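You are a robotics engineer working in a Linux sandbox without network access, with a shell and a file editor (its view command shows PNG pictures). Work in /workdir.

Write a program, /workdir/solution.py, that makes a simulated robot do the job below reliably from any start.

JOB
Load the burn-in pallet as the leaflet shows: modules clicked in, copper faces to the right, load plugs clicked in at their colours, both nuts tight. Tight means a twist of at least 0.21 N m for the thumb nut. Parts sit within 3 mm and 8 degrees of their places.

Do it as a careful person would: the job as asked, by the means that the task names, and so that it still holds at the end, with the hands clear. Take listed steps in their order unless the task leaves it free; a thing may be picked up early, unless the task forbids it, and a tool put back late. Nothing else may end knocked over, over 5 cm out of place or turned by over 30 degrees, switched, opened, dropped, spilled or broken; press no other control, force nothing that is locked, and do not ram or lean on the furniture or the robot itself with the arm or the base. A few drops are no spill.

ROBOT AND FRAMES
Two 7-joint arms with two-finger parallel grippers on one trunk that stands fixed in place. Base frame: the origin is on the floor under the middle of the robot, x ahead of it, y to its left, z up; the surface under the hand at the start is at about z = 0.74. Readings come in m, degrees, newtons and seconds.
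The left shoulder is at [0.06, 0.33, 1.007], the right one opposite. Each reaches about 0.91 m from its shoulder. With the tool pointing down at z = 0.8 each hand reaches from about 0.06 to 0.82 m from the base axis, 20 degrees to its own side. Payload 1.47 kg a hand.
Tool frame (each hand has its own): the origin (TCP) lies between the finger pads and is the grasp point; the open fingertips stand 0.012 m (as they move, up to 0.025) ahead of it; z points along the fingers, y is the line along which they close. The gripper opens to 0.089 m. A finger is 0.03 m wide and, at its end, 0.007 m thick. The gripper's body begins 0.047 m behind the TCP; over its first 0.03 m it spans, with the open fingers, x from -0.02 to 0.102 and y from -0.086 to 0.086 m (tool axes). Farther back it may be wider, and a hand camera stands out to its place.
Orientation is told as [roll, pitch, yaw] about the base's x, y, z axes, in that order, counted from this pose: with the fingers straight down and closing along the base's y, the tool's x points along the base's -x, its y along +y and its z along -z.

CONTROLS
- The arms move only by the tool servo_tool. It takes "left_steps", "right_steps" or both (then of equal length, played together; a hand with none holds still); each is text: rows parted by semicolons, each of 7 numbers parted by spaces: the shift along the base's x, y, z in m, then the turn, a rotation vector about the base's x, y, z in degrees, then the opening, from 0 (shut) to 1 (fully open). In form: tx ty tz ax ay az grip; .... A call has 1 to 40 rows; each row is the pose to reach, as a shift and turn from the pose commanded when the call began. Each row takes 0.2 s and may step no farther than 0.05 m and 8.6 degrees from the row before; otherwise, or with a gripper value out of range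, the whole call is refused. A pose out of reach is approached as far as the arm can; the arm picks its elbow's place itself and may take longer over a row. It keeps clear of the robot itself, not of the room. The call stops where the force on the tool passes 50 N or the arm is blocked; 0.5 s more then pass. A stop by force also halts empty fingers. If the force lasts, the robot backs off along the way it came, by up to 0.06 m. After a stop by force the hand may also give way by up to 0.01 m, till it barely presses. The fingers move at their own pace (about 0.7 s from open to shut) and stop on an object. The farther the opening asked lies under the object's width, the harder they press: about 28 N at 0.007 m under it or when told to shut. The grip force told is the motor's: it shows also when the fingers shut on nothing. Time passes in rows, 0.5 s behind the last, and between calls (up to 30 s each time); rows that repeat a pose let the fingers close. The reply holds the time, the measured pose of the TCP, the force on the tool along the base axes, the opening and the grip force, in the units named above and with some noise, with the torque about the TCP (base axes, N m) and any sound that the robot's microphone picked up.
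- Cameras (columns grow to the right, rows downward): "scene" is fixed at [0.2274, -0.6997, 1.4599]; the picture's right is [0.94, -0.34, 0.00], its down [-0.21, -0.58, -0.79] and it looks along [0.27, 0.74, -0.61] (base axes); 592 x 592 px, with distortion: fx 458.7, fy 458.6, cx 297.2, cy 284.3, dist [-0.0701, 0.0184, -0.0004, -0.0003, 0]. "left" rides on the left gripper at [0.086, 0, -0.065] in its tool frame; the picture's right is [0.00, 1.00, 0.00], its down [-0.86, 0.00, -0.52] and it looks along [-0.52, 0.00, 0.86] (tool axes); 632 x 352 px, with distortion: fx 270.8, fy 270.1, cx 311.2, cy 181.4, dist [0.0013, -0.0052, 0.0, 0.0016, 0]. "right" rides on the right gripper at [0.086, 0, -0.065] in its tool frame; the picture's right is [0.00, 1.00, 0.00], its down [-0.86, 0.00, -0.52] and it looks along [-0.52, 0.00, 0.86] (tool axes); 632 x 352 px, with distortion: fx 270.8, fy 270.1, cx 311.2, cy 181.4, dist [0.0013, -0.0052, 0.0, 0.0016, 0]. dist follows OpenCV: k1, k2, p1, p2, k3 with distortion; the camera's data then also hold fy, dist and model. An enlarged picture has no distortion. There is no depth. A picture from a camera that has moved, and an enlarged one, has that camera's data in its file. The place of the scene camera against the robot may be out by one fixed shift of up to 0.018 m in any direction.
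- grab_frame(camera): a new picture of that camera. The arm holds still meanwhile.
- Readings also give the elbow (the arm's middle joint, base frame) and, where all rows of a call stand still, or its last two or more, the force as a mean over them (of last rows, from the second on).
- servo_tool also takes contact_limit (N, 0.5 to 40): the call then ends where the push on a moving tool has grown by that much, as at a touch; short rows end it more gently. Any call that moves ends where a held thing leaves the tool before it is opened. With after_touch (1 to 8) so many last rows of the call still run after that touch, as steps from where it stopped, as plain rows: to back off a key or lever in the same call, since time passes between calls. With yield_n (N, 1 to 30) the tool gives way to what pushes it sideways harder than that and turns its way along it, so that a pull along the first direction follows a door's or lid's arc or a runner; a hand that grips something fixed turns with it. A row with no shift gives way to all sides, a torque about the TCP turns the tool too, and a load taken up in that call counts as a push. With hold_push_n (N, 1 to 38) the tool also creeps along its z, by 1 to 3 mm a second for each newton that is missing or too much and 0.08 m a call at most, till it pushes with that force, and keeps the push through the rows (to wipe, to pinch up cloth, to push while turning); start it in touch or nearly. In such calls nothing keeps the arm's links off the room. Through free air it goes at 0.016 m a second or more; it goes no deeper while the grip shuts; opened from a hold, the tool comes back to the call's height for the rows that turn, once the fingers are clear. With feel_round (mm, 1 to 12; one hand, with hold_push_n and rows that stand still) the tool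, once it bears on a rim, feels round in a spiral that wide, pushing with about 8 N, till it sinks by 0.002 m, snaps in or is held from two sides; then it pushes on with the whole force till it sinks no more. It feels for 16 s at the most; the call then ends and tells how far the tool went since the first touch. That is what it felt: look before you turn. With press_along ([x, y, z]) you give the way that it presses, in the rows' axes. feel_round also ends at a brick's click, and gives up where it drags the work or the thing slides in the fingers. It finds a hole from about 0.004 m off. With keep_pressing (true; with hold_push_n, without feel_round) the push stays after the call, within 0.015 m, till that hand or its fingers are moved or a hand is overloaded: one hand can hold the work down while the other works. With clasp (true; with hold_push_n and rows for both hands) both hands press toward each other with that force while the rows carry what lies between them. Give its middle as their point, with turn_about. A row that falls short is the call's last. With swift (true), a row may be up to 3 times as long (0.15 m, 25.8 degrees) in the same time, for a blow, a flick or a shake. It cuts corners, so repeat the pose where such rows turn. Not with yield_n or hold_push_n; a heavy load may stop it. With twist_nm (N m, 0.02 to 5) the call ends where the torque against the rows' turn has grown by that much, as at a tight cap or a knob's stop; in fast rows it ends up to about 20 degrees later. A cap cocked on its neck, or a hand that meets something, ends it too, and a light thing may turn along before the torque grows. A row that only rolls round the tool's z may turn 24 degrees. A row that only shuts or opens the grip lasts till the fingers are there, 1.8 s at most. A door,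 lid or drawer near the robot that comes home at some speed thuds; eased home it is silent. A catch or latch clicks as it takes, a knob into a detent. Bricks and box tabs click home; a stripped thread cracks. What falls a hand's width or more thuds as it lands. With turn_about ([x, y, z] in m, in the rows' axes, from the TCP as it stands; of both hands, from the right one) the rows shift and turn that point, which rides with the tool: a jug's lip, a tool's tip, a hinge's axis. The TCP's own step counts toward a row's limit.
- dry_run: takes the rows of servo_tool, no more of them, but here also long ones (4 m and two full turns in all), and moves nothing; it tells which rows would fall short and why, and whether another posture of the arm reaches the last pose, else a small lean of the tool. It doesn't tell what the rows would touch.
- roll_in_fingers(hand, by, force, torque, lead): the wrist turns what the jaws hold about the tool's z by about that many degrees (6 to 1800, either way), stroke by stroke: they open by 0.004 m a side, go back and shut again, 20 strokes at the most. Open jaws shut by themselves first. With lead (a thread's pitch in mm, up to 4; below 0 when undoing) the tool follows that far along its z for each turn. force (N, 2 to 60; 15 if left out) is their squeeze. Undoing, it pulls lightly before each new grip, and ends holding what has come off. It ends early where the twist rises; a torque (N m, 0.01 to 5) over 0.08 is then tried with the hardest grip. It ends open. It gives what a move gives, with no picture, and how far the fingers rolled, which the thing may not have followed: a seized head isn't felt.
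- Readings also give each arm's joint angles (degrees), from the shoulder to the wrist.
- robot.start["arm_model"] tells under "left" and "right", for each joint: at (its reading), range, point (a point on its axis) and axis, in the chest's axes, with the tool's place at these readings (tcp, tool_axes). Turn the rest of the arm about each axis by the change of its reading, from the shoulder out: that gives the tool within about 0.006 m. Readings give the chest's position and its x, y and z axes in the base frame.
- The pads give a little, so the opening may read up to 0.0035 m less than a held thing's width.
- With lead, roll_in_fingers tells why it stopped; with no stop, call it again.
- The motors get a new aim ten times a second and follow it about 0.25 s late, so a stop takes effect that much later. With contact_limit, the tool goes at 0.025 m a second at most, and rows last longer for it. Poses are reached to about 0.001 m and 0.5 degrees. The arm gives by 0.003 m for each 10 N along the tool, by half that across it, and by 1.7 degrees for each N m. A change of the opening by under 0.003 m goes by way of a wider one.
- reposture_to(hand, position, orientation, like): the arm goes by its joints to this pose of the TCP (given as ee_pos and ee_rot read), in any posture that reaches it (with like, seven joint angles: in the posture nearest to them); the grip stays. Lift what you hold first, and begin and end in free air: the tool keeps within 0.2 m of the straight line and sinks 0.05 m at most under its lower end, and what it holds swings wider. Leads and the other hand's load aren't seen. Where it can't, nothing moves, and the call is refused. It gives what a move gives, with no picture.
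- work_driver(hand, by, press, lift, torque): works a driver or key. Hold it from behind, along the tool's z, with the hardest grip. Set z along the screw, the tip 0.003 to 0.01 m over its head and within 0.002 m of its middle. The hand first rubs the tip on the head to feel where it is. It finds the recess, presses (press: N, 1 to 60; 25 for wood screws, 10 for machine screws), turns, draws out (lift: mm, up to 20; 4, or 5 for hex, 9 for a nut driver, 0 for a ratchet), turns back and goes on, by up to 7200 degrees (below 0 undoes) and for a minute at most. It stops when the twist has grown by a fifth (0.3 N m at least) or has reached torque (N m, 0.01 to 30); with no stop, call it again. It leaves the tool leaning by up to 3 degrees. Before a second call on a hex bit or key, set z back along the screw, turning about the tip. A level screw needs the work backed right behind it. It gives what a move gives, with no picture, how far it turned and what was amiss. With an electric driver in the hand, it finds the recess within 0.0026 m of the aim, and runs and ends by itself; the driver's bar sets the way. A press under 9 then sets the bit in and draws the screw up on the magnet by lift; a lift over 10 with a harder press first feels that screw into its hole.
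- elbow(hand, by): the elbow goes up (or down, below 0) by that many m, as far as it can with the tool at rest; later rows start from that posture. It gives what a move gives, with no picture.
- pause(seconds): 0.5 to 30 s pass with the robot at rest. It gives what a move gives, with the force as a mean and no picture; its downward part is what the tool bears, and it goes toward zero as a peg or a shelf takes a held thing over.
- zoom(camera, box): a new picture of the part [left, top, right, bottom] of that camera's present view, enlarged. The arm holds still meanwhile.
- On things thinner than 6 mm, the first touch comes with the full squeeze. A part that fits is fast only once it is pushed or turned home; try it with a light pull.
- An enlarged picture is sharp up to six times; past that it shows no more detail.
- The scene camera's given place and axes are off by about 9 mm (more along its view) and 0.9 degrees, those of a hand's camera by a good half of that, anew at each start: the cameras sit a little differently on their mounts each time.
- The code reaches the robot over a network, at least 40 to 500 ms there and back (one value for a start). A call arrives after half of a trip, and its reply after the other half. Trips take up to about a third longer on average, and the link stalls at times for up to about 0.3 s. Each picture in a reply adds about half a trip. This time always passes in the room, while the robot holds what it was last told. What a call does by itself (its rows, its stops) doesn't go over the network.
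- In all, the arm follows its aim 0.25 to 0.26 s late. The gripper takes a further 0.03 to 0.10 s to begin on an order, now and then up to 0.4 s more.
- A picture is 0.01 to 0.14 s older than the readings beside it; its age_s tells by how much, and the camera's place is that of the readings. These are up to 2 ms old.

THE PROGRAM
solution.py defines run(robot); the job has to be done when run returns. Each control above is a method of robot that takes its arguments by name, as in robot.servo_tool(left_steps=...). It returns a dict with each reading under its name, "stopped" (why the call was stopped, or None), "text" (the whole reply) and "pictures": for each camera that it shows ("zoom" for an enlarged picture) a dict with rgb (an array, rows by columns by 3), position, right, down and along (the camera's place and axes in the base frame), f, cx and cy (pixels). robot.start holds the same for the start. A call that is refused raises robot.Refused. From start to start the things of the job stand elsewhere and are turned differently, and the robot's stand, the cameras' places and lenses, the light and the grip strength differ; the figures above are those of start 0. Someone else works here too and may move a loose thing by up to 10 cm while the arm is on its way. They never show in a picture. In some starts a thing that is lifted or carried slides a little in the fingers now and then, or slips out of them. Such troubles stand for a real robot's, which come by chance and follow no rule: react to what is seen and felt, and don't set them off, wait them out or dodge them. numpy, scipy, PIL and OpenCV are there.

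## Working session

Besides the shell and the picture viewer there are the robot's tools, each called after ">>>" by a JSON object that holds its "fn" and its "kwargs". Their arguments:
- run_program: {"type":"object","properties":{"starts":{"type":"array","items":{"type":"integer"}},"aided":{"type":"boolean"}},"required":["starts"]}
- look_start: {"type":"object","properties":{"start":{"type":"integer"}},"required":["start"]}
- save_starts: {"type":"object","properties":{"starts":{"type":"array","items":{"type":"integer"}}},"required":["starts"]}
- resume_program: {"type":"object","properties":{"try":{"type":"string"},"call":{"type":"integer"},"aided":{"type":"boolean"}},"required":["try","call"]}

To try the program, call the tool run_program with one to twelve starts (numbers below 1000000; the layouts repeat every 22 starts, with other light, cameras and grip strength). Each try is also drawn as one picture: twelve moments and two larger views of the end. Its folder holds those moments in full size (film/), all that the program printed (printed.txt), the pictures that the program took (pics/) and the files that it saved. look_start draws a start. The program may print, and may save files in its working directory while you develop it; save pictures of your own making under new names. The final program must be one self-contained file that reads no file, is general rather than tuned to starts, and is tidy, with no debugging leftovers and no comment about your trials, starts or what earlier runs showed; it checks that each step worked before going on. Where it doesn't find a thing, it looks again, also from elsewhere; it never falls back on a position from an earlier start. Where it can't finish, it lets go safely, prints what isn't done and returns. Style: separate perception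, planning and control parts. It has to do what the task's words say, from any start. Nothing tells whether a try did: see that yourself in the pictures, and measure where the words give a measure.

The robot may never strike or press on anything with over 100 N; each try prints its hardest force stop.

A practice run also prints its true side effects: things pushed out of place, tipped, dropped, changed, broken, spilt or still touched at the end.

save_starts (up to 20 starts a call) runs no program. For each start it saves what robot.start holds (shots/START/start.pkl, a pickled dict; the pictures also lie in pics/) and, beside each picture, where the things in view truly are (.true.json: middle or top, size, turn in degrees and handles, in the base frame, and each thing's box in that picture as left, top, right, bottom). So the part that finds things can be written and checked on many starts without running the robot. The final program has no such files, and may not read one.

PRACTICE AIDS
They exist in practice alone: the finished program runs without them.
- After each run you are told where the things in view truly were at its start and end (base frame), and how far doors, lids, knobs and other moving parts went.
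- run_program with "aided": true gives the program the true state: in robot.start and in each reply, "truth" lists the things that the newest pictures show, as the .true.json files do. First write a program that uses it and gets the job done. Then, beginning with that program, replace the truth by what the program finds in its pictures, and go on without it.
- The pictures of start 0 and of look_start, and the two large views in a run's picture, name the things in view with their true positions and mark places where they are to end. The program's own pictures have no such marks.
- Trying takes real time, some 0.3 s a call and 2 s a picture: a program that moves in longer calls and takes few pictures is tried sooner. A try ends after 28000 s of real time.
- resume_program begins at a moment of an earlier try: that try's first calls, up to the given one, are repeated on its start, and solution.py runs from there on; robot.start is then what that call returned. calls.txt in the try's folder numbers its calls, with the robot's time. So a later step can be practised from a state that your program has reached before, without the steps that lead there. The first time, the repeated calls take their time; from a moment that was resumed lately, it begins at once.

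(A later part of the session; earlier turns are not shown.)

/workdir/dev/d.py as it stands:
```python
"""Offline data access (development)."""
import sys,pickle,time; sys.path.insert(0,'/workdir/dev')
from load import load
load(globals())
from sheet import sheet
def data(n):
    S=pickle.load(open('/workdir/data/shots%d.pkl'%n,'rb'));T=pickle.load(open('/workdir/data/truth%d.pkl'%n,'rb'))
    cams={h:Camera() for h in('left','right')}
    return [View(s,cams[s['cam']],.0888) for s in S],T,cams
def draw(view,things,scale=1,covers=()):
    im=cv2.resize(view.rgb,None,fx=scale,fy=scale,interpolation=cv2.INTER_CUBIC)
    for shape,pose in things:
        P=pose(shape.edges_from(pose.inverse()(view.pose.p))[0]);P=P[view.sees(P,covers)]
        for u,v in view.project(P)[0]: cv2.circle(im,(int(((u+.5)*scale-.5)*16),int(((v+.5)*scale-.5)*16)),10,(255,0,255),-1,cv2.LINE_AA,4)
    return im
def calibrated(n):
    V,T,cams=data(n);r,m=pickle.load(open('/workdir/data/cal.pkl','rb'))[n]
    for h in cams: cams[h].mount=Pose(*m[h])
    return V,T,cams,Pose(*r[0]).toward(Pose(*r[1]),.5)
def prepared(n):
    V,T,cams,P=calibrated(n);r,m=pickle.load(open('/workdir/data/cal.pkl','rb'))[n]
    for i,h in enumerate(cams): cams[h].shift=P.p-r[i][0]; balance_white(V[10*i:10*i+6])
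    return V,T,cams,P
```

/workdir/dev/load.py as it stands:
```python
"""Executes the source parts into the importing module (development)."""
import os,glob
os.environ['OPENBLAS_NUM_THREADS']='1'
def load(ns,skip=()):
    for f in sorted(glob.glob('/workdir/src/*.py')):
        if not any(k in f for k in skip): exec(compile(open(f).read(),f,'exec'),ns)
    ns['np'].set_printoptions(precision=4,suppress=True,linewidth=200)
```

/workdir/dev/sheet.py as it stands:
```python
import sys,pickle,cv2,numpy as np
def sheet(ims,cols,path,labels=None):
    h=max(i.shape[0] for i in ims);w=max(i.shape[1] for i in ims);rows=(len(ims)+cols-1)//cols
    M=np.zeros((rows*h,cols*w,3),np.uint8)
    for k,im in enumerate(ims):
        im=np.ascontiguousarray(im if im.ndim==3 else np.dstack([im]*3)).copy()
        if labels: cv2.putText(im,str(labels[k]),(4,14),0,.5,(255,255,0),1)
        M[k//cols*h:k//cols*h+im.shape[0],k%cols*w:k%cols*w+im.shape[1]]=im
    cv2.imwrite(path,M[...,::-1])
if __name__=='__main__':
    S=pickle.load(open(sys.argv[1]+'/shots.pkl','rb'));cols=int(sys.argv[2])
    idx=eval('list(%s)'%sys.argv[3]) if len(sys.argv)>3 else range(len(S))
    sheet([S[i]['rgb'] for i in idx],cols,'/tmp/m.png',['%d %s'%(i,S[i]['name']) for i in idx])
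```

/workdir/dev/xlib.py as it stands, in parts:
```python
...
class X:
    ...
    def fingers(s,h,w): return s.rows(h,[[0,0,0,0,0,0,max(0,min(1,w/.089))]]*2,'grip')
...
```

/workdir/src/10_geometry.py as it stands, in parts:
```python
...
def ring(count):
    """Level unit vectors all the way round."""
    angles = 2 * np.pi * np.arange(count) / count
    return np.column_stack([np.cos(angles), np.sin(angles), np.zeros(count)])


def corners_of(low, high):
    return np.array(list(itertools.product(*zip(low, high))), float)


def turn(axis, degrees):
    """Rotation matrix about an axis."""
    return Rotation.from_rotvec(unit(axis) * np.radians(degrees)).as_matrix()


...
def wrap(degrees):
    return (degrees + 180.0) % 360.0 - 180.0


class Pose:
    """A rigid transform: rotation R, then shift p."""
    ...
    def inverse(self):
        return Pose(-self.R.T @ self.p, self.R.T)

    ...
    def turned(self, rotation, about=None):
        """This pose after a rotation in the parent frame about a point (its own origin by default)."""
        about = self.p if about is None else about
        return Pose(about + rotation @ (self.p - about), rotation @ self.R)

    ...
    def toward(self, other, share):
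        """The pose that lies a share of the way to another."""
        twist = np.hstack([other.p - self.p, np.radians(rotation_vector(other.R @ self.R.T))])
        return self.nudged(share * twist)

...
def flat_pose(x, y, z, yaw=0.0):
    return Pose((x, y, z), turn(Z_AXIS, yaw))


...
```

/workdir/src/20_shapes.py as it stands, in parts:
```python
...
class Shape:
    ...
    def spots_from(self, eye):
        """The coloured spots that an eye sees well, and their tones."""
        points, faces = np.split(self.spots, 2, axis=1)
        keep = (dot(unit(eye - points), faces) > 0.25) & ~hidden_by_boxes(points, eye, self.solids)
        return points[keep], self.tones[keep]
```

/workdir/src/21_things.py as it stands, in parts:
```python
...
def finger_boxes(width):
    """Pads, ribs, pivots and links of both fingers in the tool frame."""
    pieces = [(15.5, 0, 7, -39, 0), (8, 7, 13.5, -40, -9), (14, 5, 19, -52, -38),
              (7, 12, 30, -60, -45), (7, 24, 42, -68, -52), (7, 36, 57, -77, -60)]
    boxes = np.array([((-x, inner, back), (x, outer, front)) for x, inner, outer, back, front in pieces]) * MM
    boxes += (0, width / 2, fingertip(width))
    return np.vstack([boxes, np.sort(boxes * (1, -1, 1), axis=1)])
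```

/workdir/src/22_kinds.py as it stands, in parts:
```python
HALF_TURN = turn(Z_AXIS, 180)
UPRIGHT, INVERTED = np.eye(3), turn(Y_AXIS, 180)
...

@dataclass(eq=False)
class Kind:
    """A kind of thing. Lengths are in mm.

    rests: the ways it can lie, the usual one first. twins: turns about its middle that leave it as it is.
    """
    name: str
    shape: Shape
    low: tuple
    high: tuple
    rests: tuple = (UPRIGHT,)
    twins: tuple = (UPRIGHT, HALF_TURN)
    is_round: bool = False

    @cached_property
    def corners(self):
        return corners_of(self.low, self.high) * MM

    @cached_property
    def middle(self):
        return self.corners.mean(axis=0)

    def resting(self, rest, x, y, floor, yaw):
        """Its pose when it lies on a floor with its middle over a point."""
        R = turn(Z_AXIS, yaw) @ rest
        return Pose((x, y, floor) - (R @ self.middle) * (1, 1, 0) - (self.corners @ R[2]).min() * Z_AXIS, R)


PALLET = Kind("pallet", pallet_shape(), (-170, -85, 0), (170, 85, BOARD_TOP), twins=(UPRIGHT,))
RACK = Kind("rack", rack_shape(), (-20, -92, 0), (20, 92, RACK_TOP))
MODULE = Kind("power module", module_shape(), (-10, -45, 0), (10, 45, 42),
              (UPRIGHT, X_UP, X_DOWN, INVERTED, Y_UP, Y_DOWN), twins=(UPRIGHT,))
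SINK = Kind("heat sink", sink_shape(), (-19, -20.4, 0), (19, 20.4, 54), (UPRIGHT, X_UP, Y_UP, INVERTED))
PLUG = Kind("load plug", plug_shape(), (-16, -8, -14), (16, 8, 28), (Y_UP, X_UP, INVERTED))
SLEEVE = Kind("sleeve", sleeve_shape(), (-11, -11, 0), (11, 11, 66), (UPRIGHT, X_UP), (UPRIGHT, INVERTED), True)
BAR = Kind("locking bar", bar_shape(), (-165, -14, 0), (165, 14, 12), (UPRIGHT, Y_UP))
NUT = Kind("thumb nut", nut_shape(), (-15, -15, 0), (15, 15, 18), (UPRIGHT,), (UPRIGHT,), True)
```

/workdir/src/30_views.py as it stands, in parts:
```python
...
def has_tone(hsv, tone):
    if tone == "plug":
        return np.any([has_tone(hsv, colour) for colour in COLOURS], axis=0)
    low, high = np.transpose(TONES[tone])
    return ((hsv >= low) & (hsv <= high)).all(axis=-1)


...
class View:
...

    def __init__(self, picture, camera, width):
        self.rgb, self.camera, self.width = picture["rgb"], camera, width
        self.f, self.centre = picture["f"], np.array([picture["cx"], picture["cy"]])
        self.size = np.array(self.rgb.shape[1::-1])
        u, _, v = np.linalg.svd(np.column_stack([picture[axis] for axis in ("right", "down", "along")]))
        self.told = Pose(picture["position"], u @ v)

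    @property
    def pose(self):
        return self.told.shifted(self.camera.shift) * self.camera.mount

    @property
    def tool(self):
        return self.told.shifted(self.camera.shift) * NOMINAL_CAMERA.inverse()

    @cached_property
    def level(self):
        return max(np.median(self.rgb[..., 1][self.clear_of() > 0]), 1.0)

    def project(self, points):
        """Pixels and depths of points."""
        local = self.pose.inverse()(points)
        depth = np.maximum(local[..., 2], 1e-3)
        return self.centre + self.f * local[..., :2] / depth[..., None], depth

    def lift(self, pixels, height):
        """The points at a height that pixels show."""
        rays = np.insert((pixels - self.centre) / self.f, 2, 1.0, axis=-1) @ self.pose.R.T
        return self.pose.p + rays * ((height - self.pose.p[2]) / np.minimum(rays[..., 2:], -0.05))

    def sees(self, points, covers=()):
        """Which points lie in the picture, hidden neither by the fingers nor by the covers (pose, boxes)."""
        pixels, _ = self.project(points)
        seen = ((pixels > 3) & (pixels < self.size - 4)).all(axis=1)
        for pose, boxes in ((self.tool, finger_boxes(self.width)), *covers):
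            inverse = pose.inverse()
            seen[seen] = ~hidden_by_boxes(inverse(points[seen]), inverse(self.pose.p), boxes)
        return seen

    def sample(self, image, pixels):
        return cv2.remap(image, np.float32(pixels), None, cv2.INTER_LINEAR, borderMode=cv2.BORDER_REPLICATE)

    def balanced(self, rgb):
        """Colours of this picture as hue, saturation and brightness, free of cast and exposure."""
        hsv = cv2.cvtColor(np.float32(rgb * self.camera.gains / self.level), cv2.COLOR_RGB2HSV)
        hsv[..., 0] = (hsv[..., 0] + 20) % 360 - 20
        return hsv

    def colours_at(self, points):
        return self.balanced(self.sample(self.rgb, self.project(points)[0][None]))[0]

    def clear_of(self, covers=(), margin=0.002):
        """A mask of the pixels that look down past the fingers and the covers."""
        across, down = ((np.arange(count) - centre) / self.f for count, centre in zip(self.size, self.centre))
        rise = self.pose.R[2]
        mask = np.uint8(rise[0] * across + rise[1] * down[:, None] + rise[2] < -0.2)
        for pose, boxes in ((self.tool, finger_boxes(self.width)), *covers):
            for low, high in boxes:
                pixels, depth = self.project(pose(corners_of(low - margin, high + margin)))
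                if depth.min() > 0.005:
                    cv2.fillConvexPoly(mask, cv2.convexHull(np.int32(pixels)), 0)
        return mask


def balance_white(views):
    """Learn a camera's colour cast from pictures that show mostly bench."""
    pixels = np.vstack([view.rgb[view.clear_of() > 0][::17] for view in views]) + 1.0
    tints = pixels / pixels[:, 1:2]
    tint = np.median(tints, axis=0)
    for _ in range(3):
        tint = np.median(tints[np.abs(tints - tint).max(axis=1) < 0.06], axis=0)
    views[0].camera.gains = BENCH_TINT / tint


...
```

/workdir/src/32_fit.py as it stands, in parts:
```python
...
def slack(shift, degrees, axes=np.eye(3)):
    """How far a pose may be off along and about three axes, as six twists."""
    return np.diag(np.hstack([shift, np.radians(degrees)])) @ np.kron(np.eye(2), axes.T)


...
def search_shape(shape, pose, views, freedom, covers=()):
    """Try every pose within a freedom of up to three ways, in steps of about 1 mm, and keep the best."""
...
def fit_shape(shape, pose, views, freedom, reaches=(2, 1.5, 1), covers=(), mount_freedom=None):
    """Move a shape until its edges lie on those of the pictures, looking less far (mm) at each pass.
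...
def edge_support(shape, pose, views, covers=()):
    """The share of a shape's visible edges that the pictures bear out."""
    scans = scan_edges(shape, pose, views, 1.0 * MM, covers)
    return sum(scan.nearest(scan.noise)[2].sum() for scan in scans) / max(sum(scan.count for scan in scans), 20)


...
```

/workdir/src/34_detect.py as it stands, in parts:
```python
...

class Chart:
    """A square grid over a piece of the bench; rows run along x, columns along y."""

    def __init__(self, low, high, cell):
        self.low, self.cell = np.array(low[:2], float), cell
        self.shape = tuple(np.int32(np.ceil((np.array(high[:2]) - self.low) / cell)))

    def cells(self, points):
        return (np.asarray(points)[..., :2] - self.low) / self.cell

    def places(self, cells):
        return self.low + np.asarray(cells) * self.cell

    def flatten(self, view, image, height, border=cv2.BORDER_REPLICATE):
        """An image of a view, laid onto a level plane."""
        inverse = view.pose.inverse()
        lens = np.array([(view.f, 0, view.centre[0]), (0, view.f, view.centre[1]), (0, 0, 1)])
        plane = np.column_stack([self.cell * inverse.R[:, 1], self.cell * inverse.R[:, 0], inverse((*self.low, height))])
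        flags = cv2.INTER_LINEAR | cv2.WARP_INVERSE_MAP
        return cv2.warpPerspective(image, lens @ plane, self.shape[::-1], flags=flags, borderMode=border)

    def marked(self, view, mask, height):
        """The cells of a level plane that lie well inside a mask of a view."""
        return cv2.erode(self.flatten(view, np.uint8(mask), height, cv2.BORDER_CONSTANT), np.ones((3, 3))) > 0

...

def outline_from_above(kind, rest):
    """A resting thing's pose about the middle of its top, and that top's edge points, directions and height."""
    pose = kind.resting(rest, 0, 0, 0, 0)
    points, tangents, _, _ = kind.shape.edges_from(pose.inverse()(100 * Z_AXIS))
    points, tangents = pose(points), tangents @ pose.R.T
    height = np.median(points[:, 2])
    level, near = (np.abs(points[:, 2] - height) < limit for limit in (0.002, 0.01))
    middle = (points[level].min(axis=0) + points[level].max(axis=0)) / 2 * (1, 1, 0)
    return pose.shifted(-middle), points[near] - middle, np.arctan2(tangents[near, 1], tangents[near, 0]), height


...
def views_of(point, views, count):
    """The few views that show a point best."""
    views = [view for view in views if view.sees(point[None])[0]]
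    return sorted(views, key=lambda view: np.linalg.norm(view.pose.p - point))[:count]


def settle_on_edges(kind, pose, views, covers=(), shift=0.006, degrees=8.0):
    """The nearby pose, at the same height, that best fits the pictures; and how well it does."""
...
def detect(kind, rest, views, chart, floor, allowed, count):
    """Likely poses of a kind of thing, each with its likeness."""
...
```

```bash
cd /workdir; cat runs/015_start4/log.txt; echo; cat runs/015_start3/log.txt | cut -c1-200
```

```text
pause rms 0.74 (-0.1 -1.0 -0.1) (-0.4 -1.1 -0.6) (-0.4 -1.1 -0.6) (-0.4 -1.1 -0.6) (-0.4 -1.1 -0.6) (-0.4 -1.1 -0.6) (-0.4 -1.1 -0.6) (-0.4 -1.1 -0.6) (-0.4 -1.1 -0.6)
zero2 rms 0.68 (0.0 0.6 -1.0) (0.2 0.4 -1.1) (0.2 0.4 -1.1) (0.2 0.4 -1.1) (0.2 0.4 -1.1) (0.2 0.4 -1.1) (0.2 0.4 -1.1) (0.2 0.4 -1.1) (0.2 0.4 -1.1) (0.2 0.4 -1.1) (0.2 0.4 -1.1)
zero10 rms 2.02 (-0.7 -2.1 3.1) (-0.6 -1.8 2.9) (-0.6 -1.8 2.9) (-0.6 -1.8 2.9) (-0.6 -1.8 2.9) (-0.6 -1.8 2.9) (-0.6 -1.8 2.9) (-0.6 -1.8 2.9) (-0.6 -1.8 2.9)
step 0.0005 rms 0.49 (-0.3 -0.2 0.2) (0.6 -1.1 0.1) (-0.3 0.6 -0.5) (0.2 0.2 0.0) (-0.6 -0.5 -0.8) (0.4 -0.3 0.4) (-0.1 0.3 0.3) (0.5 0.2 -0.8) (-0.1 -0.7 0.6) (0.9 0.3 0.3) (-0.3 0.6 0.7) (0.8 0.1 0.2)
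step 0.002 rms 0.5 (-0.5 0.7 0.1) (-0.5 -0.1 0.1) (-0.7 0.0 0.9) (0.5 -0.1 0.8) (0.1 0.4 0.1) (0.3 0.0 0.8) (-0.1 -0.6 0.9) (-0.7 -0.6 0.1) (-0.7 -0.7 0.6) (0.6 -0.5 0.7) (0.0 -0.2 0.0) (-0.5 -0.2 0.1)
step 0.005 rms 0.83 (-0.3 0.9 -0.6) (0.1 0.6 0.4) (-0.3 1.7 -0.6) (0.5 -0.5 -0.3) (0.0 0.0 -0.7) (-1.7 0.0 -0.7) (-0.1 1.0 -0.2) (-1.4 0.2 1.0) (-1.8 -0.2 0.4) (0.0 0.3 0.2) (0.7 -0.9 0.4) (0.4 2.3 0.7)
step 0.01 rms 0.88 (0.0 -0.3 -1.5) (-0.4 -1.0 -0.5) (0.6 -0.4 0.1) (-2.2 0.0 1.2) (-1.2 -1.3 0.4) (-0.1 0.7 0.9) (0.5 -1.4 0.2) (1.3 0.8 0.8) (0.7 0.9 0.1) (-1.3 0.4 -0.1) (-1.2 0.0 0.1) (-0.1 1.2 1.1)
step 0.02 rms 1.15 (1.3 0.9 -0.4) (-2.3 1.3 -0.2) (1.9 0.9 1.5) (-1.6 -1.1 1.7) (-0.4 -1.0 0.3) (0.5 -0.6 0.5) (0.3 -0.1 -2.1) (-0.2 -0.8 -1.2) (-0.7 -2.1 -0.5) (-1.9 -0.6 -0.9) (0.6 -1.2 -0.7) (-0.6 -0.7 -1.7)
cl rms 0.61 (0.1 -0.8 -0.6) (-0.6 -1.3 0.4) (0.5 0.3 0.5) (0.3 0.4 -0.2) (0.3 0.3 -0.4) (1.0 -0.4 0.9) (0.1 0.0 -0.4) (0.0 0.7 0.0) (-1.0 -1.2 0.3) (0.6 -0.7 0.2) (-0.4 0.9 0.1) (0.8 -0.9 0.6)
one30 slow rms 1.28 (0.9 0.7 -1.6) (-0.7 -0.2 0.1) (0.2 -1.4 -0.5) (-1.9 0.1 -4.7) (0.6 1.1 -0.5) (0.1 -0.2 0.5) (0.0 0.3 2.3) (-1.2 0.7 0.8) (1.0 0.8 0.2)

pause rms 1.21 (1.2 -1.3 -0.7) (1.4 -1.3 -0.8) (1.5 -1.3 -0.8) (1.4 -1.3 -0.8) (1.4 -1.3 -0.8) (1.5 -1.3 -0.8) (1.5 -1.3 -0.8) (1.5 -1.3 -0.8) (1.5 -1.3 -0.8)
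zero2 rms 1.2 (-0.8 -0.7 1.6) (-0.5 -1.0 1.7) (-0.5 -1.0 1.8) (-0.5 -1.0 1.8) (-0.5 -1.0 1.8) (-0.5 -1.0 1.8) (-0.5 -1.0 1.8) (-0.5 -1.0 1.8) (-0.5 -1.0 1.7) (-0.5 -1.0 1.8) (-0.5 -1.0 1.8)
zero10 rms 0.62 (0.4 -0.2 -0.9) (0.6 -0.1 -0.9) (0.6 -0.1 -0.9) (0.6 -0.1 -0.9) (0.6 -0.1 -0.9) (0.6 -0.1 -0.9) (0.6 -0.1 -0.8) (0.6 -0.1 -0.9) (0.6 -0.1 -0.9)
step 0.0005 rms 0.44 (-0.3 -0.6 0.3) (-0.4 -0.5 -0.3) (0.5 0.0 0.1) (-0.5 0.8 -0.4) (0.2 0.6 -0.3) (-0.2 0.6 -0.3) (-0.3 0.2 -0.1) (-0.2 0.2 0.1) (0.2 0.2 0.1) (-0.6 1.2 0.3) (-0.4 1.0 0.3) (-0.3 -0.2
step 0.002 rms 0.47 (0.3 -0.1 0.5) (0.1 -0.2 -0.6) (0.1 0.8 -0.3) (-0.5 0.8 -0.1) (0.0 0.0 -0.4) (-0.4 0.1 -0.1) (0.1 -0.8 -0.3) (-0.4 -0.3 -0.8) (-0.1 1.0 -0.5) (-0.5 0.6 0.2) (-0.1 0.4 -1.0) (-0.6 0
step 0.005 rms 0.47 (-0.6 -0.8 0.0) (-0.5 -0.5 0.2) (0.4 -0.8 -0.5) (-0.2 -0.3 0.0) (0.1 0.5 0.9) (0.1 -0.2 -0.1) (0.0 0.4 0.6) (0.5 -0.2 -0.1) (-0.1 -0.5 0.7) (-0.6 0.5 0.2) (-0.8 -0.6 0.2) (0.3 0.4 
step 0.01 rms 0.6 (0.8 0.0 -0.3) (1.0 -0.1 0.1) (0.0 0.3 -0.4) (-0.7 0.9 0.9) (0.2 -0.3 0.0) (-0.8 0.2 0.0) (0.0 0.3 -0.9) (-0.2 -0.2 -1.3) (-0.9 -1.0 -0.2) (-1.1 -0.9 -0.5) (0.4 -0.2 -0.4) (0.6 -0.5 
step 0.02 rms 0.83 (-0.5 0.5 0.9) (-1.9 0.4 -0.7) (-0.3 -0.6 -1.2) (-1.2 -0.4 -2.2) (0.4 0.1 -0.2) (-0.6 -0.9 -1.3) (0.0 -1.0 -0.2) (0.2 1.2 0.1) (0.4 0.1 -0.6) (1.3 -0.7 -1.0) (-0.8 -0.1 -0.3) (-0.8 
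cl rms 0.44 (0.3 0.1 0.0) (-0.1 -0.7 -0.4) (-0.3 -1.0 -0.8) (-0.2 0.1 0.4) (0.2 0.0 0.2) (0.8 0.4 0.6) (0.2 -0.1 -0.5) (-0.2 -0.2 0.9) (0.2 -0.2 0.3) (0.0 -0.2 1.0) (-0.6 0.2 0.2) (-0.2 -0.1 -0.2)
one30 slow rms 0.77 (-0.7 0.9 -0.2) (0.3 0.3 -0.6) (-0.7 -0.1 0.2) (0.1 1.1 0.3) (0.3 0.1 0.3) (-0.2 -1.1 0.8) (-2.4 1.6 -0.3) (-0.1 1.1 -0.6) (-0.3 0.4 0.2)
```

```bash
cd /workdir; python3 - <<'E'
s=open('src/22_kinds.py').read()
a=s.index('@dataclass(eq=False)')
s=s[:a]+'''@dataclass(eq=False)
class Kind:
    """A kind of thing: its looks, its box in mm, the ways it can lie (the usual one first), and the
    turns about its middle that leave it as it is."""
    name: str
    shape: Shape
    low: tuple
    high: tuple
    rests: tuple = (UPRIGHT,)
    twins: tuple = (UPRIGHT, HALF_TURN)
    is_round: bool = False

    @cached_property
    def corners(self):
        if self.is_round:
            return np.vstack([ring(16) * self.high[0] + z * Z_AXIS for z in (self.low[2], self.high[2])]) * MM
        return corners_of(self.low, self.high) * MM

    @cached_property
    def middle(self):
        return self.corners.mean(axis=0)

    @cached_property
    def pieces(self):
        """The corners of convex pieces that together hold the thing."""
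        if self is not PALLET:
            return [self.corners]
        studs = [np.vstack([ring(8) * 4 + (x, ROW_Y, z) for z in (0, STUD_TOP)]) * MM for x in STUD_X]
        floors = [corners_of((x - 14, ROW_Y - 49, 0), (x + 14, ROW_Y + 49, 18)) * MM for x in SLOT_X]
        return studs + floors + [corners_of(*box) for box in self.shape.solids]

    def resting(self, rest, x, y, floor, yaw):
        """Its pose when it lies on a floor with its middle over a point."""
        R = turn(Z_AXIS, yaw) @ rest
        return Pose((x, y, floor) - (R @ self.middle) * (1, 1, 0) - (self.corners @ R[2]).min() * Z_AXIS, R)

    def twin_poses(self, pose):
        """All the poses that look like this one."""
        spins = [turn(Z_AXIS, spin) for spin in range(0, 360, 15 if self.is_round else 360)]
        return [pose * Pose().turned(spin @ twin, self.middle) for twin in self.twins for spin in spins]


'''+s[s.index('PALLET = Kind'):]
s+='''PARTS = {MODULE: 5, SINK: 5, PLUG: 5, SLEEVE: 2, BAR: 1, NUT: 2}


@dataclass(eq=False)
class Thing:
    """A thing on the bench. Its holder is the pallet or rack that it sits in."""
    kind: Kind
    pose: Pose
    colour: str = ""
    holder: "Thing" = None

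    def __str__(self):
        return f"{self.colour} {self.kind.name}".strip()

    @property
    def middle(self):
        return self.pose(self.kind.middle)

    def overlaps(self, other):
        for a, b in ((self, other), (other, self)):
            core = b.pose.inverse()(a.pose(a.kind.middle + np.linspace(0, 0.8, 5)[:, None, None]
                                           * (a.kind.corners - a.kind.middle))) / MM
            if ((core > b.kind.low) & (core < b.kind.high)).all(axis=-1).any():
                return True
        return False
'''
open('src/22_kinds.py','w').write(s)
s=open('src/34_detect.py').read()
s=s.replace('''    def flatten(self''','''    def lookup(self, values, points):
        rows, columns = np.moveaxis(np.clip(np.int32(self.cells(points) + 0.5), 0, np.array(self.shape) - 1), -1, 0)
        return values[rows, columns]

    def points(self):
        return self.places(np.dstack(np.indices(self.shape)))

    def draw(self, values, corners, value, margin):
        """Fill the convex outline of some corners, grown by a margin."""
        outline = cv2.convexHull(np.int32(16 * self.cells(corners)[:, ::-1]))
        cv2.fillConvexPoly(values, outline, value, shift=4)
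        cv2.polylines(values, [outline], True, value, max(1, round(2 * margin / self.cell)), shift=4)

    def flatten(self''')
s=s.replace('''def outline_from_above''','''def disc(radius):
    return cv2.getStructuringElement(cv2.MORPH_ELLIPSE, (2 * int(radius) + 1,) * 2)


def outline_from_above''')
s+='''

def guess_pallet(views, chart, floor):
    """The two poses that the largest green patch of the pallet's size allows, or none."""
    green = seen = 0
    for view in views:
        clear = view.clear_of()
        green += np.int32(chart.marked(view, has_tone(view.hsv, "green") & clear, floor + BOARD_TOP * MM))
        seen += np.int32(chart.marked(view, clear, floor + BOARD_TOP * MM))
    patches = cv2.morphologyEx(np.uint8(green > 0.3 * seen), cv2.MORPH_OPEN, disc(2))
    outlines, _ = cv2.findContours(cv2.morphologyEx(patches, cv2.MORPH_CLOSE, disc(5)), cv2.RETR_EXTERNAL, 1)
    for outline in sorted(outlines, key=cv2.contourArea, reverse=True):
        corners = chart.places(cv2.boxPoints(cv2.minAreaRect(outline))[:, ::-1])
        short, long = sorted(np.diff(corners[:3], axis=0), key=np.linalg.norm)
        if abs(np.linalg.norm(long) - 0.34) < 0.05 and abs(np.linalg.norm(short) - 0.17) < 0.05:
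            yaw = np.degrees(np.arctan2(long[1], long[0]))
            return [flat_pose(*corners.mean(axis=0), floor, yaw + more) for more in (0, 180)]
    return []


def calibrate(guesses, close_views, other_views):
    """Correct a camera's mount on the pallet; returns the pallet's pose and how well it fits."""
    fits = []
    for guess in guesses:
        close_views[0].camera.mount = Pose()
        pose = search_shape(PALLET.shape, guess, close_views[:1], slack((0.016, 0.016, 0), (0, 0, 3)))
        for views, reaches in ((close_views, (12, 10, 8, 6, 6, 4, 4, 3, 2, 2)), (close_views + other_views, (2, 1.5, 1))):
            pose = fit_shape(PALLET.shape, pose, views, slack((0.02, 0.02, 0.005), (0, 0, 5)), reaches,
                             mount_freedom=slack((0.005,) * 3, (0.6,) * 3))
        fits.append((edge_support(PALLET.shape, pose, close_views), pose, close_views[0].camera.mount))
    support, pose, close_views[0].camera.mount = max(fits, key=lambda fit: fit[0])
    return pose, support


def colour_votes(points, views, covers):
    """How often the points show each of the plugs' colours."""
    seen = [(view, points[view.sees(points, covers)]) for view in views]
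    hsv = np.vstack([np.zeros((1, 3))] + [view.colours_at(spots) for view, spots in seen if len(spots)])
    return np.array([has_tone(hsv, colour).mean() for colour in COLOURS])


def read_labels(pallet, views):
    """The socket that belongs to each colour, from the labels on the pallet."""
    labels = [pallet(np.array(list(grid((x - 10, x, x + 10), (LABEL_Y - 2,), (BOARD_TOP,)))) * MM) for x in SLOT_X]
    votes = np.array([colour_votes(label, views, [(pallet, PALLET.shape.solids)]) for label in labels])
    return {COLOURS[colour]: SLOT_X[socket] for socket, colour in zip(*linear_sum_assignment(-votes))}


def plug_colour(pose, views):
    points = np.vstack([pose(PLUG.shape.spots_from(pose.inverse()(view.pose.p))[0]) for view in views])
    return COLOURS[colour_votes(points, views, [(pose, PLUG.shape.solids)]).argmax()]
'''
open('src/34_detect.py','w').write(s)
s=open('src/30_views.py').read()
s=s.replace('''    def colours_at(''','''    @property
    def hsv(self):
        return self.balanced(cv2.GaussianBlur(self.rgb, None, 1.0))

    def colours_at(''')
s=s.replace('''    def clear_of(self, covers=(), margin=0.002):
        """A mask of the pixels that look down past the fingers and the covers."""''','''    @cached_property
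    def clear(self):
        """A mask of the pixels that look down past the fingers."""''')
s=s.replace('''        for pose, boxes in ((self.tool, finger_boxes(self.width)), *covers):
            for low, high in boxes:
                pixels, depth = self.project(pose(corners_of(low - margin, high + margin)))
                if depth.min() > 0.005:
                    cv2.fillConvexPoly(mask, cv2.convexHull(np.int32(pixels)), 0)
        return mask
''','''        for low, high in finger_boxes(self.width):
            pixels, _ = self.project(self.tool(corners_of(low - 0.002, high + 0.002)))
            cv2.fillConvexPoly(mask, cv2.convexHull(np.int32(pixels)), 0)
        return mask > 0
''').replace('self.clear_of() > 0','self.clear').replace('view.clear_of() > 0','view.clear')
open('src/30_views.py','w').write(s)
s=open('src/34_detect.py').read()
s=s.replace("        clear = view.clear_of()\n","").replace("& clear,","& view.clear,").replace("view, clear,","view, view.clear,").replace('view.clear_of()','view.clear')
open('src/34_detect.py','w').write(s)
E
cat > src/36_bench.py <<'E'
# =============================================================================
# Perception: the state of the bench
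# =============================================================================

ROUGH_FLOOR = 0.74
AREA = ((0.15, -0.75), (1.05, 0.85))
CHART, FINE_CHART = Chart(*AREA, 0.002), Chart(*AREA, 0.001)
CLUTTER_LEVELS = np.arange(0.0, 0.081, 0.01)
LEAFLET_SLOPE, LEAFLET_TOP = 1.74, 0.27
SURE, DOUBTFUL = 0.5, 0.35


class Bench:
    """Where the known things are, and how high everything else stands above the bench."""

    def __init__(self, pallet, sockets):
        self.floor, self.sockets = pallet.p[2], sockets
        self.pallet = Thing(PALLET, pallet)
        self.things = [self.pallet]
        self.surface = np.zeros(CHART.shape, bool)
        self.leaflets, self.clutter = np.zeros((2, *CHART.shape), np.float32)

    def of_kind(self, kind):
        return [thing for thing in self.things if thing.kind is kind]

    def loose(self, kind):
        return [thing for thing in self.of_kind(kind) if thing.holder is not self.pallet]

    def missing(self):
        return [kind for kind, count in {RACK: 1, **PARTS}.items() if len(self.of_kind(kind)) < count]

    def put(self, thing, pose):
        """Note a thing's new pose, and that of all it holds."""
        for held in self.things:
            if held.holder is thing:
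                held.pose = pose * thing.pose.inverse() * held.pose
        thing.pose = pose

    def forget(self, thing):
        self.things = [other for other in self.things if thing not in (other, other.holder)]

    def covers(self, thing):
        """The things that may hide a thing from a camera."""
        near = [other for other in self.things if other is not thing
                and np.linalg.norm(other.middle - thing.middle) < 0.06 + other.kind.shape.radius + thing.kind.shape.radius]
        return [(other.pose, other.kind.shape.solids) for other in near]

    def relief(self, margin, without=(), clutter=True):
        """The height above the bench of whatever stands at each cell of the fine chart, grown by a margin."""
        pieces = [thing.pose(piece) for thing in self.things if thing not in without for piece in thing.kind.pieces]
        heights = np.zeros(FINE_CHART.shape, np.float32)
        for corners in sorted(pieces, key=lambda corners: corners[:, 2].max()):
            FINE_CHART.draw(heights, corners, corners[:, 2].max() - self.floor + margin, margin)
        rest = cv2.dilate(np.maximum(self.leaflets, self.clutter * clutter), disc(margin / CHART.cell))
        return np.maximum(heights, cv2.resize(rest + margin * (rest > 0), FINE_CHART.shape[::-1]))

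    def free_spots(self):
        """For each cell of the chart, how far the bare bench reaches around it."""
        bare = self.surface & (self.relief(0.0)[::2, ::2] == 0)
        return cv2.distanceTransform(np.uint8(bare), cv2.DIST_L2, 5) * CHART.cell

    def map_surface(self, views):
        """Find how far the bench reaches, and the leaflets that lean on it."""
        bare = np.any([CHART.marked(view, has_tone(view.hsv, "bench") & view.clear, self.floor) for view in views], axis=0)
        rows, columns = (np.flatnonzero(bare.sum(axis=axis) * CHART.cell > 0.25) for axis in (1, 0))
        self.surface[rows[0]:rows[-1], columns[0]:columns[-1]] = True
        white = sum(np.int32(CHART.marked(view, has_tone(view.hsv, "white") & view.clear, self.floor)) for view in views)
        seen = sum(np.int32(CHART.marked(view, view.clear, self.floor)) for view in views)
        paper = np.uint8((2 * white >= seen) & (seen > 0) & self.surface & ~bare & (self.relief(0.0)[::2, ::2] == 0))
        for outline in cv2.findContours(cv2.morphologyEx(paper, cv2.MORPH_OPEN, disc(1)), cv2.RETR_EXTERNAL, 1)[0]:
            if min(cv2.minAreaRect(outline)[1]) * CHART.cell > 0.04 and outline[:, 0, 1].max() > rows[-1] - 10:
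                card = cv2.fillConvexPoly(np.zeros(CHART.shape, np.uint8), cv2.convexHull(outline), 1)
                behind_foot = np.cumsum(np.maximum.accumulate(card, axis=0), axis=0, dtype=np.float32) * CHART.cell
                self.leaflets = np.maximum(self.leaflets, np.minimum(LEAFLET_SLOPE * behind_foot, LEAFLET_TOP))

    def unexplained(self, view, relief):
        """The pixels of a view that show neither the bare bench nor anything in a relief."""
        pixels = np.dstack(np.meshgrid(*(np.arange(2, count, 4) for count in view.size)))
        known = ~CHART.lookup(self.surface, view.lift(pixels, self.floor))
        for height in np.arange(0.002, min(LEAFLET_TOP, view.pose.p[2] - self.floor), 0.006):
            known |= FINE_CHART.lookup(relief, view.lift(pixels, self.floor + height)) > height
        known = cv2.resize(np.uint8(known), tuple(view.size), interpolation=cv2.INTER_NEAREST) > 0
        return view.clear & ~known & ~has_tone(view.hsv, "bench")

    def map_clutter(self, views):
        """Carve out the things that belong to no known kind, where the views show the bench."""
        relief = self.relief(0.005, clutter=False)
        masks = [(view, has_tone(view.hsv, "bench") & view.clear, self.unexplained(view, relief)) for view in views]
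        standing = np.any([CHART.marked(view, odd, self.floor) for view, _, odd in masks], axis=0)
        heights = np.zeros(CHART.shape, np.float32)
        for level in CLUTTER_LEVELS:
            standing &= ~np.any([CHART.marked(view, bare, self.floor + level) for view, bare, _ in masks], axis=0)
            standing = cv2.morphologyEx(np.uint8(standing), cv2.MORPH_OPEN, disc(1)) > 0
            heights[standing] = level + CLUTTER_LEVELS[1]
        seen = sum(np.int32(CHART.marked(view, view.clear, self.floor)) for view in views)
        self.clutter = np.where(seen >= 2, heights, np.maximum(heights, self.clutter))

    def confirm(self, thing, views):
        """Refit a thing to the views; False if they show that it is no longer there."""
        covers = self.covers(thing)
        pose, match = settle_on_edges(thing.kind, thing.pose, views, covers, shift=0.004, degrees=4.0)
        if match > DOUBTFUL:
            self.put(thing, pose)
        return match > DOUBTFUL

    def add(self, found):
        """Take in the likeliest of the things found, as far as they are missing and leave each other room."""
        for match, thing in sorted(found, key=lambda entry: -entry[0]):
            taken = any(thing.overlaps(other) and other is not thing.holder for other in self.things)
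            twice = thing.colour and any(other.colour == thing.colour for other in self.things)
            if match > SURE and thing.kind in self.missing() and not taken and not twice:
                self.things.append(thing)

    def search(self, views, low=AREA[0], high=AREA[1], tipped=False):
        """Look for the missing things in a part of the bench: lying as usual, or tipped."""
        chart = Chart(np.maximum(low, AREA[0]), np.minimum(high, AREA[1]), CHART.cell)
        points = chart.points()
        allowed = CHART.lookup(self.surface, points) & (FINE_CHART.lookup(self.relief(0.0, clutter=False), points) == 0)
        found = []
        for kind in self.missing():
            count = PARTS.get(kind, 1) - len(self.of_kind(kind))
            for rest in kind.rests[1:] if tipped else kind.rests[:1]:
                for pose, match in detect(kind, rest, views, chart, self.floor, allowed, count):
                    colour = plug_colour(pose, views_of(pose.p, views, 4)) if kind is PLUG else ""
                    found.append((match, Thing(kind, pose, colour)))
        self.add(found)
        self.add(self.racked_plugs(views))
        return found

    def racked_plugs(self, views):
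        for rack, y in grid(self.of_kind(RACK), RACK_Y):
            plug = Thing(PLUG, rack.pose * Pose(np.array([0, y, RACK_TOP]) * MM), holder=rack)
            near = views_of(plug.middle, views, 4)
            if near:
                plug.pose, match = settle_on_edges(PLUG, plug.pose, near, self.covers(plug), shift=0.002)
                plug.colour = plug_colour(plug.pose, near)
                yield match, plug
E
cat > dev/t5.py <<'E'
from d import *
ims=[]
for n in eval(sys.argv[1]):
    V,T,cams=data(n);S=V[:6]+V[10:16];t0=time.time()
    for i in (0,10): balance_white(V[i:i+6])
    G=guess_pallet(S,CHART,ROUGH_FLOOR);r=[]
    for i in (0,10):
        p,s=calibrate(G,V[i+6:i+10],V[i:i+6]);r.append((p,s));G=[p]
    P=r[0][0].toward(r[1][0],.5)
    for (p,s),c in zip(r,cams.values()): c.shift=P.p-p.p
    B=Bench(P,read_labels(P,V));t1=time.time();B.map_surface(S);F=B.search(S);t2=time.time();B.map_clutter(S)
    t=[t for t in T if t['name']=='burn-in pallet'][0]
    print('layout',n,'%.2f %.2f'%(r[0][1],r[1][1]),round(wrap(P.yaw-t['yaw']),1),[c[0] for c in sorted(B.sockets,key=B.sockets.get)],'missing',[k.name for k in B.missing()],'t %.0f %.0f %.0f'%(t1-t0,t2-t1,time.time()-t2))
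    o=[]
    for kind in (RACK,*PARTS):
        ok=[m for m,t in F if t.kind is kind and t in B.things];bad=[m for m,t in F if t.kind is kind and not any(t.overlaps(x) for x in B.things if x.kind is kind)]
        o.append('%s %.2f/%.2f'%(kind.name.split()[-1],min(ok+[1]),max(bad+[0])))
    print('    ',' '.join(o),'racked',[('%.2f'%m) for m,t in B.racked_plugs(S)])
    for t in T:
        d,x=min(((np.linalg.norm((x.middle-t['centre'])[:2]),x) for x in B.things),key=lambda e:e[0])
        if d>.002 or x.kind.name not in t['name'] or x.colour not in t['name'] or (x.kind is MODULE and abs(wrap(x.pose.yaw-t['yaw']))>2): print('     ??',t['name'],t['centre'],t['yaw'],x,x.middle,x.pose.yaw)
    pickle.dump(dict(floor=B.floor,sockets=B.sockets,surface=B.surface,leaflets=B.leaflets,clutter=B.clutter,things=[(x.kind.name,x.pose.p,x.pose.R,x.colour,x.holder is not None) for x in B.things]),open('/workdir/data/bench%d.pkl'%n,'wb'))
E
cd dev; (python3 t5.py "range(0,10)" > /tmp/a.txt 2>&1 &) ; python3 t5.py "range(10,20)" > /tmp/b.txt 2>&1; sleep 5; cat /tmp/a.txt /tmp/b.txt
```

```text
Traceback (most recent call last):
  File "/workdir/dev/t5.py", line 8, in <module>
    p,s=calibrate(G,V[i+6:i+10],V[i:i+6]);r.append((p,s));G=[p]
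        ~~~~~~~~~^^^^^^^^^^^^^^^^^^^^^^^^
  File "/workdir/src/34_detect.py", line 153, in calibrate
    support, pose, close_views[0].camera.mount = max(fits, key=lambda fit: fit[0])
                                                 ~~~^^^^^^^^^^^^^^^^^^^^^^^^^^^^^^
ValueError: max() iterable argument is empty
```

```bash
cd /workdir/dev; cat /tmp/a.txt /tmp/b.txt; cat > t6.py <<'E'
from d import *
ims=[];chart=CHART;floor=.74
for n in eval(sys.argv[1]):
    V,T,cams=data(n);S=V[:6]+V[10:16]
    for i in (0,10): balance_white(V[i:i+6])
    green = seen = 0
    for view in S:
        green += np.int32(chart.marked(view, has_tone(view.hsv, "green") & view.clear, floor + BOARD_TOP * MM))
        seen += np.int32(chart.marked(view, view.clear, floor + BOARD_TOP * MM))
    ims.append(np.uint8(255*green/np.maximum(seen,1))[::-1,::-1]);print(n,len(guess_pallet(S,CHART,.74)))
sheet(ims,2,'/tmp/m.png',eval(sys.argv[1]))
E
python3 t6.py "[0,3,10,13]"
```

```text
Traceback (most recent call last):
  File "/workdir/dev/t5.py", line 8, in <module>
    p,s=calibrate(G,V[i+6:i+10],V[i:i+6]);r.append((p,s));G=[p]
        ~~~~~~~~~^^^^^^^^^^^^^^^^^^^^^^^^
  File "/workdir/src/34_detect.py", line 153, in calibrate
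    support, pose, close_views[0].camera.mount = max(fits, key=lambda fit: fit[0])
                                                 ~~~^^^^^^^^^^^^^^^^^^^^^^^^^^^^^^
ValueError: max() iterable argument is empty
0 2
3 2
10 0
13 2
```

View /tmp/m.png

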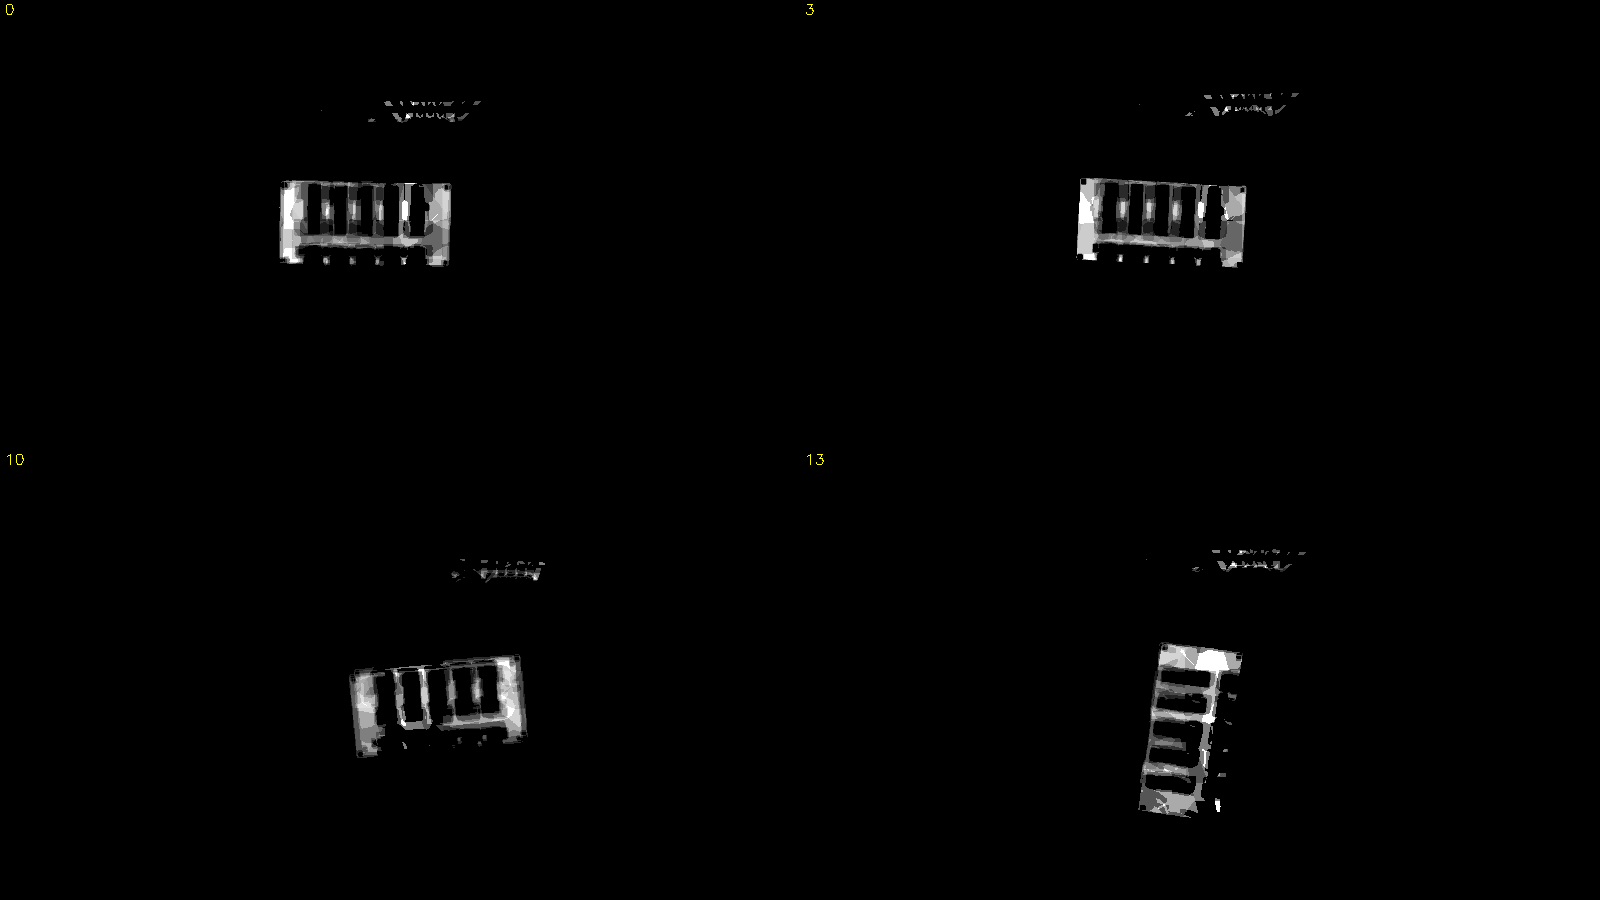

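```bash
cd /workdir; pkill -f t5.py; python3 - <<'E'
s=open('src/34_detect.py').read()
a=s.index('def guess_pallet');b=s.index('def calibrate')
s=s[:a]+'''def guess_pallet(views, floor):
    """Where a rectangle of the pallet's size holds the most green: its pose, turned either way."""
    chart, height = Chart(*AREA, 0.004), floor + BOARD_TOP * MM
    green = sum(np.float32(chart.marked(view, has_tone(view.hsv, "green") & view.clear, height)) for view in views)
    seen = sum(np.float32(chart.marked(view, view.clear, height)) for view in views)
    share, guesses = np.minimum(2 * green / np.maximum(seen, 1), 1), []
    offsets = np.dstack([*np.indices((111, 111)) - 55, np.zeros((111, 111))]) * chart.cell / MM
    for yaw in range(0, 180, 2):
        outside = (np.abs(offsets @ turn(Z_AXIS, yaw)) - PALLET.high)[..., :2].max(axis=2)
        score = cv2.filter2D(share, -1, np.float32((outside < 0) - 0.5 * (outside < 20)), borderType=cv2.BORDER_CONSTANT)
        guesses.append((score.max(), *chart.places(np.unravel_index(score.argmax(), score.shape)), yaw))
    _, x, y, yaw = max(guesses)
    return [flat_pose(x, y, floor, yaw + more) for more in (0, 180)]


'''+s[b:]
s=s.replace('class Chart:','AREA = ((0.15, -0.75), (1.05, 0.85))\n\n\nclass Chart:')
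open('src/34_detect.py','w').write(s)
s=open('src/36_bench.py').read()
s=s.replace('AREA = ((0.15, -0.75), (1.05, 0.85))\n','')
open('src/36_bench.py','w').write(s)
E
cd dev; sed -i 's/guess_pallet(S,CHART,ROUGH_FLOOR)/guess_pallet(S,ROUGH_FLOOR)/' t5.py; python3 -u t5.py "range(0,10)" > /tmp/a.txt 2>&1 & cd /workdir/dev; python3 -u t5.py "range(10,20)" > /tmp/b.txt 2>&1; wait; cat /tmp/a.txt /tmp/b.txt
```

```text
Still running in the background as job /tmp/bash_jobs.1000/0ad5ee92c9c8 (pid 3228).
```

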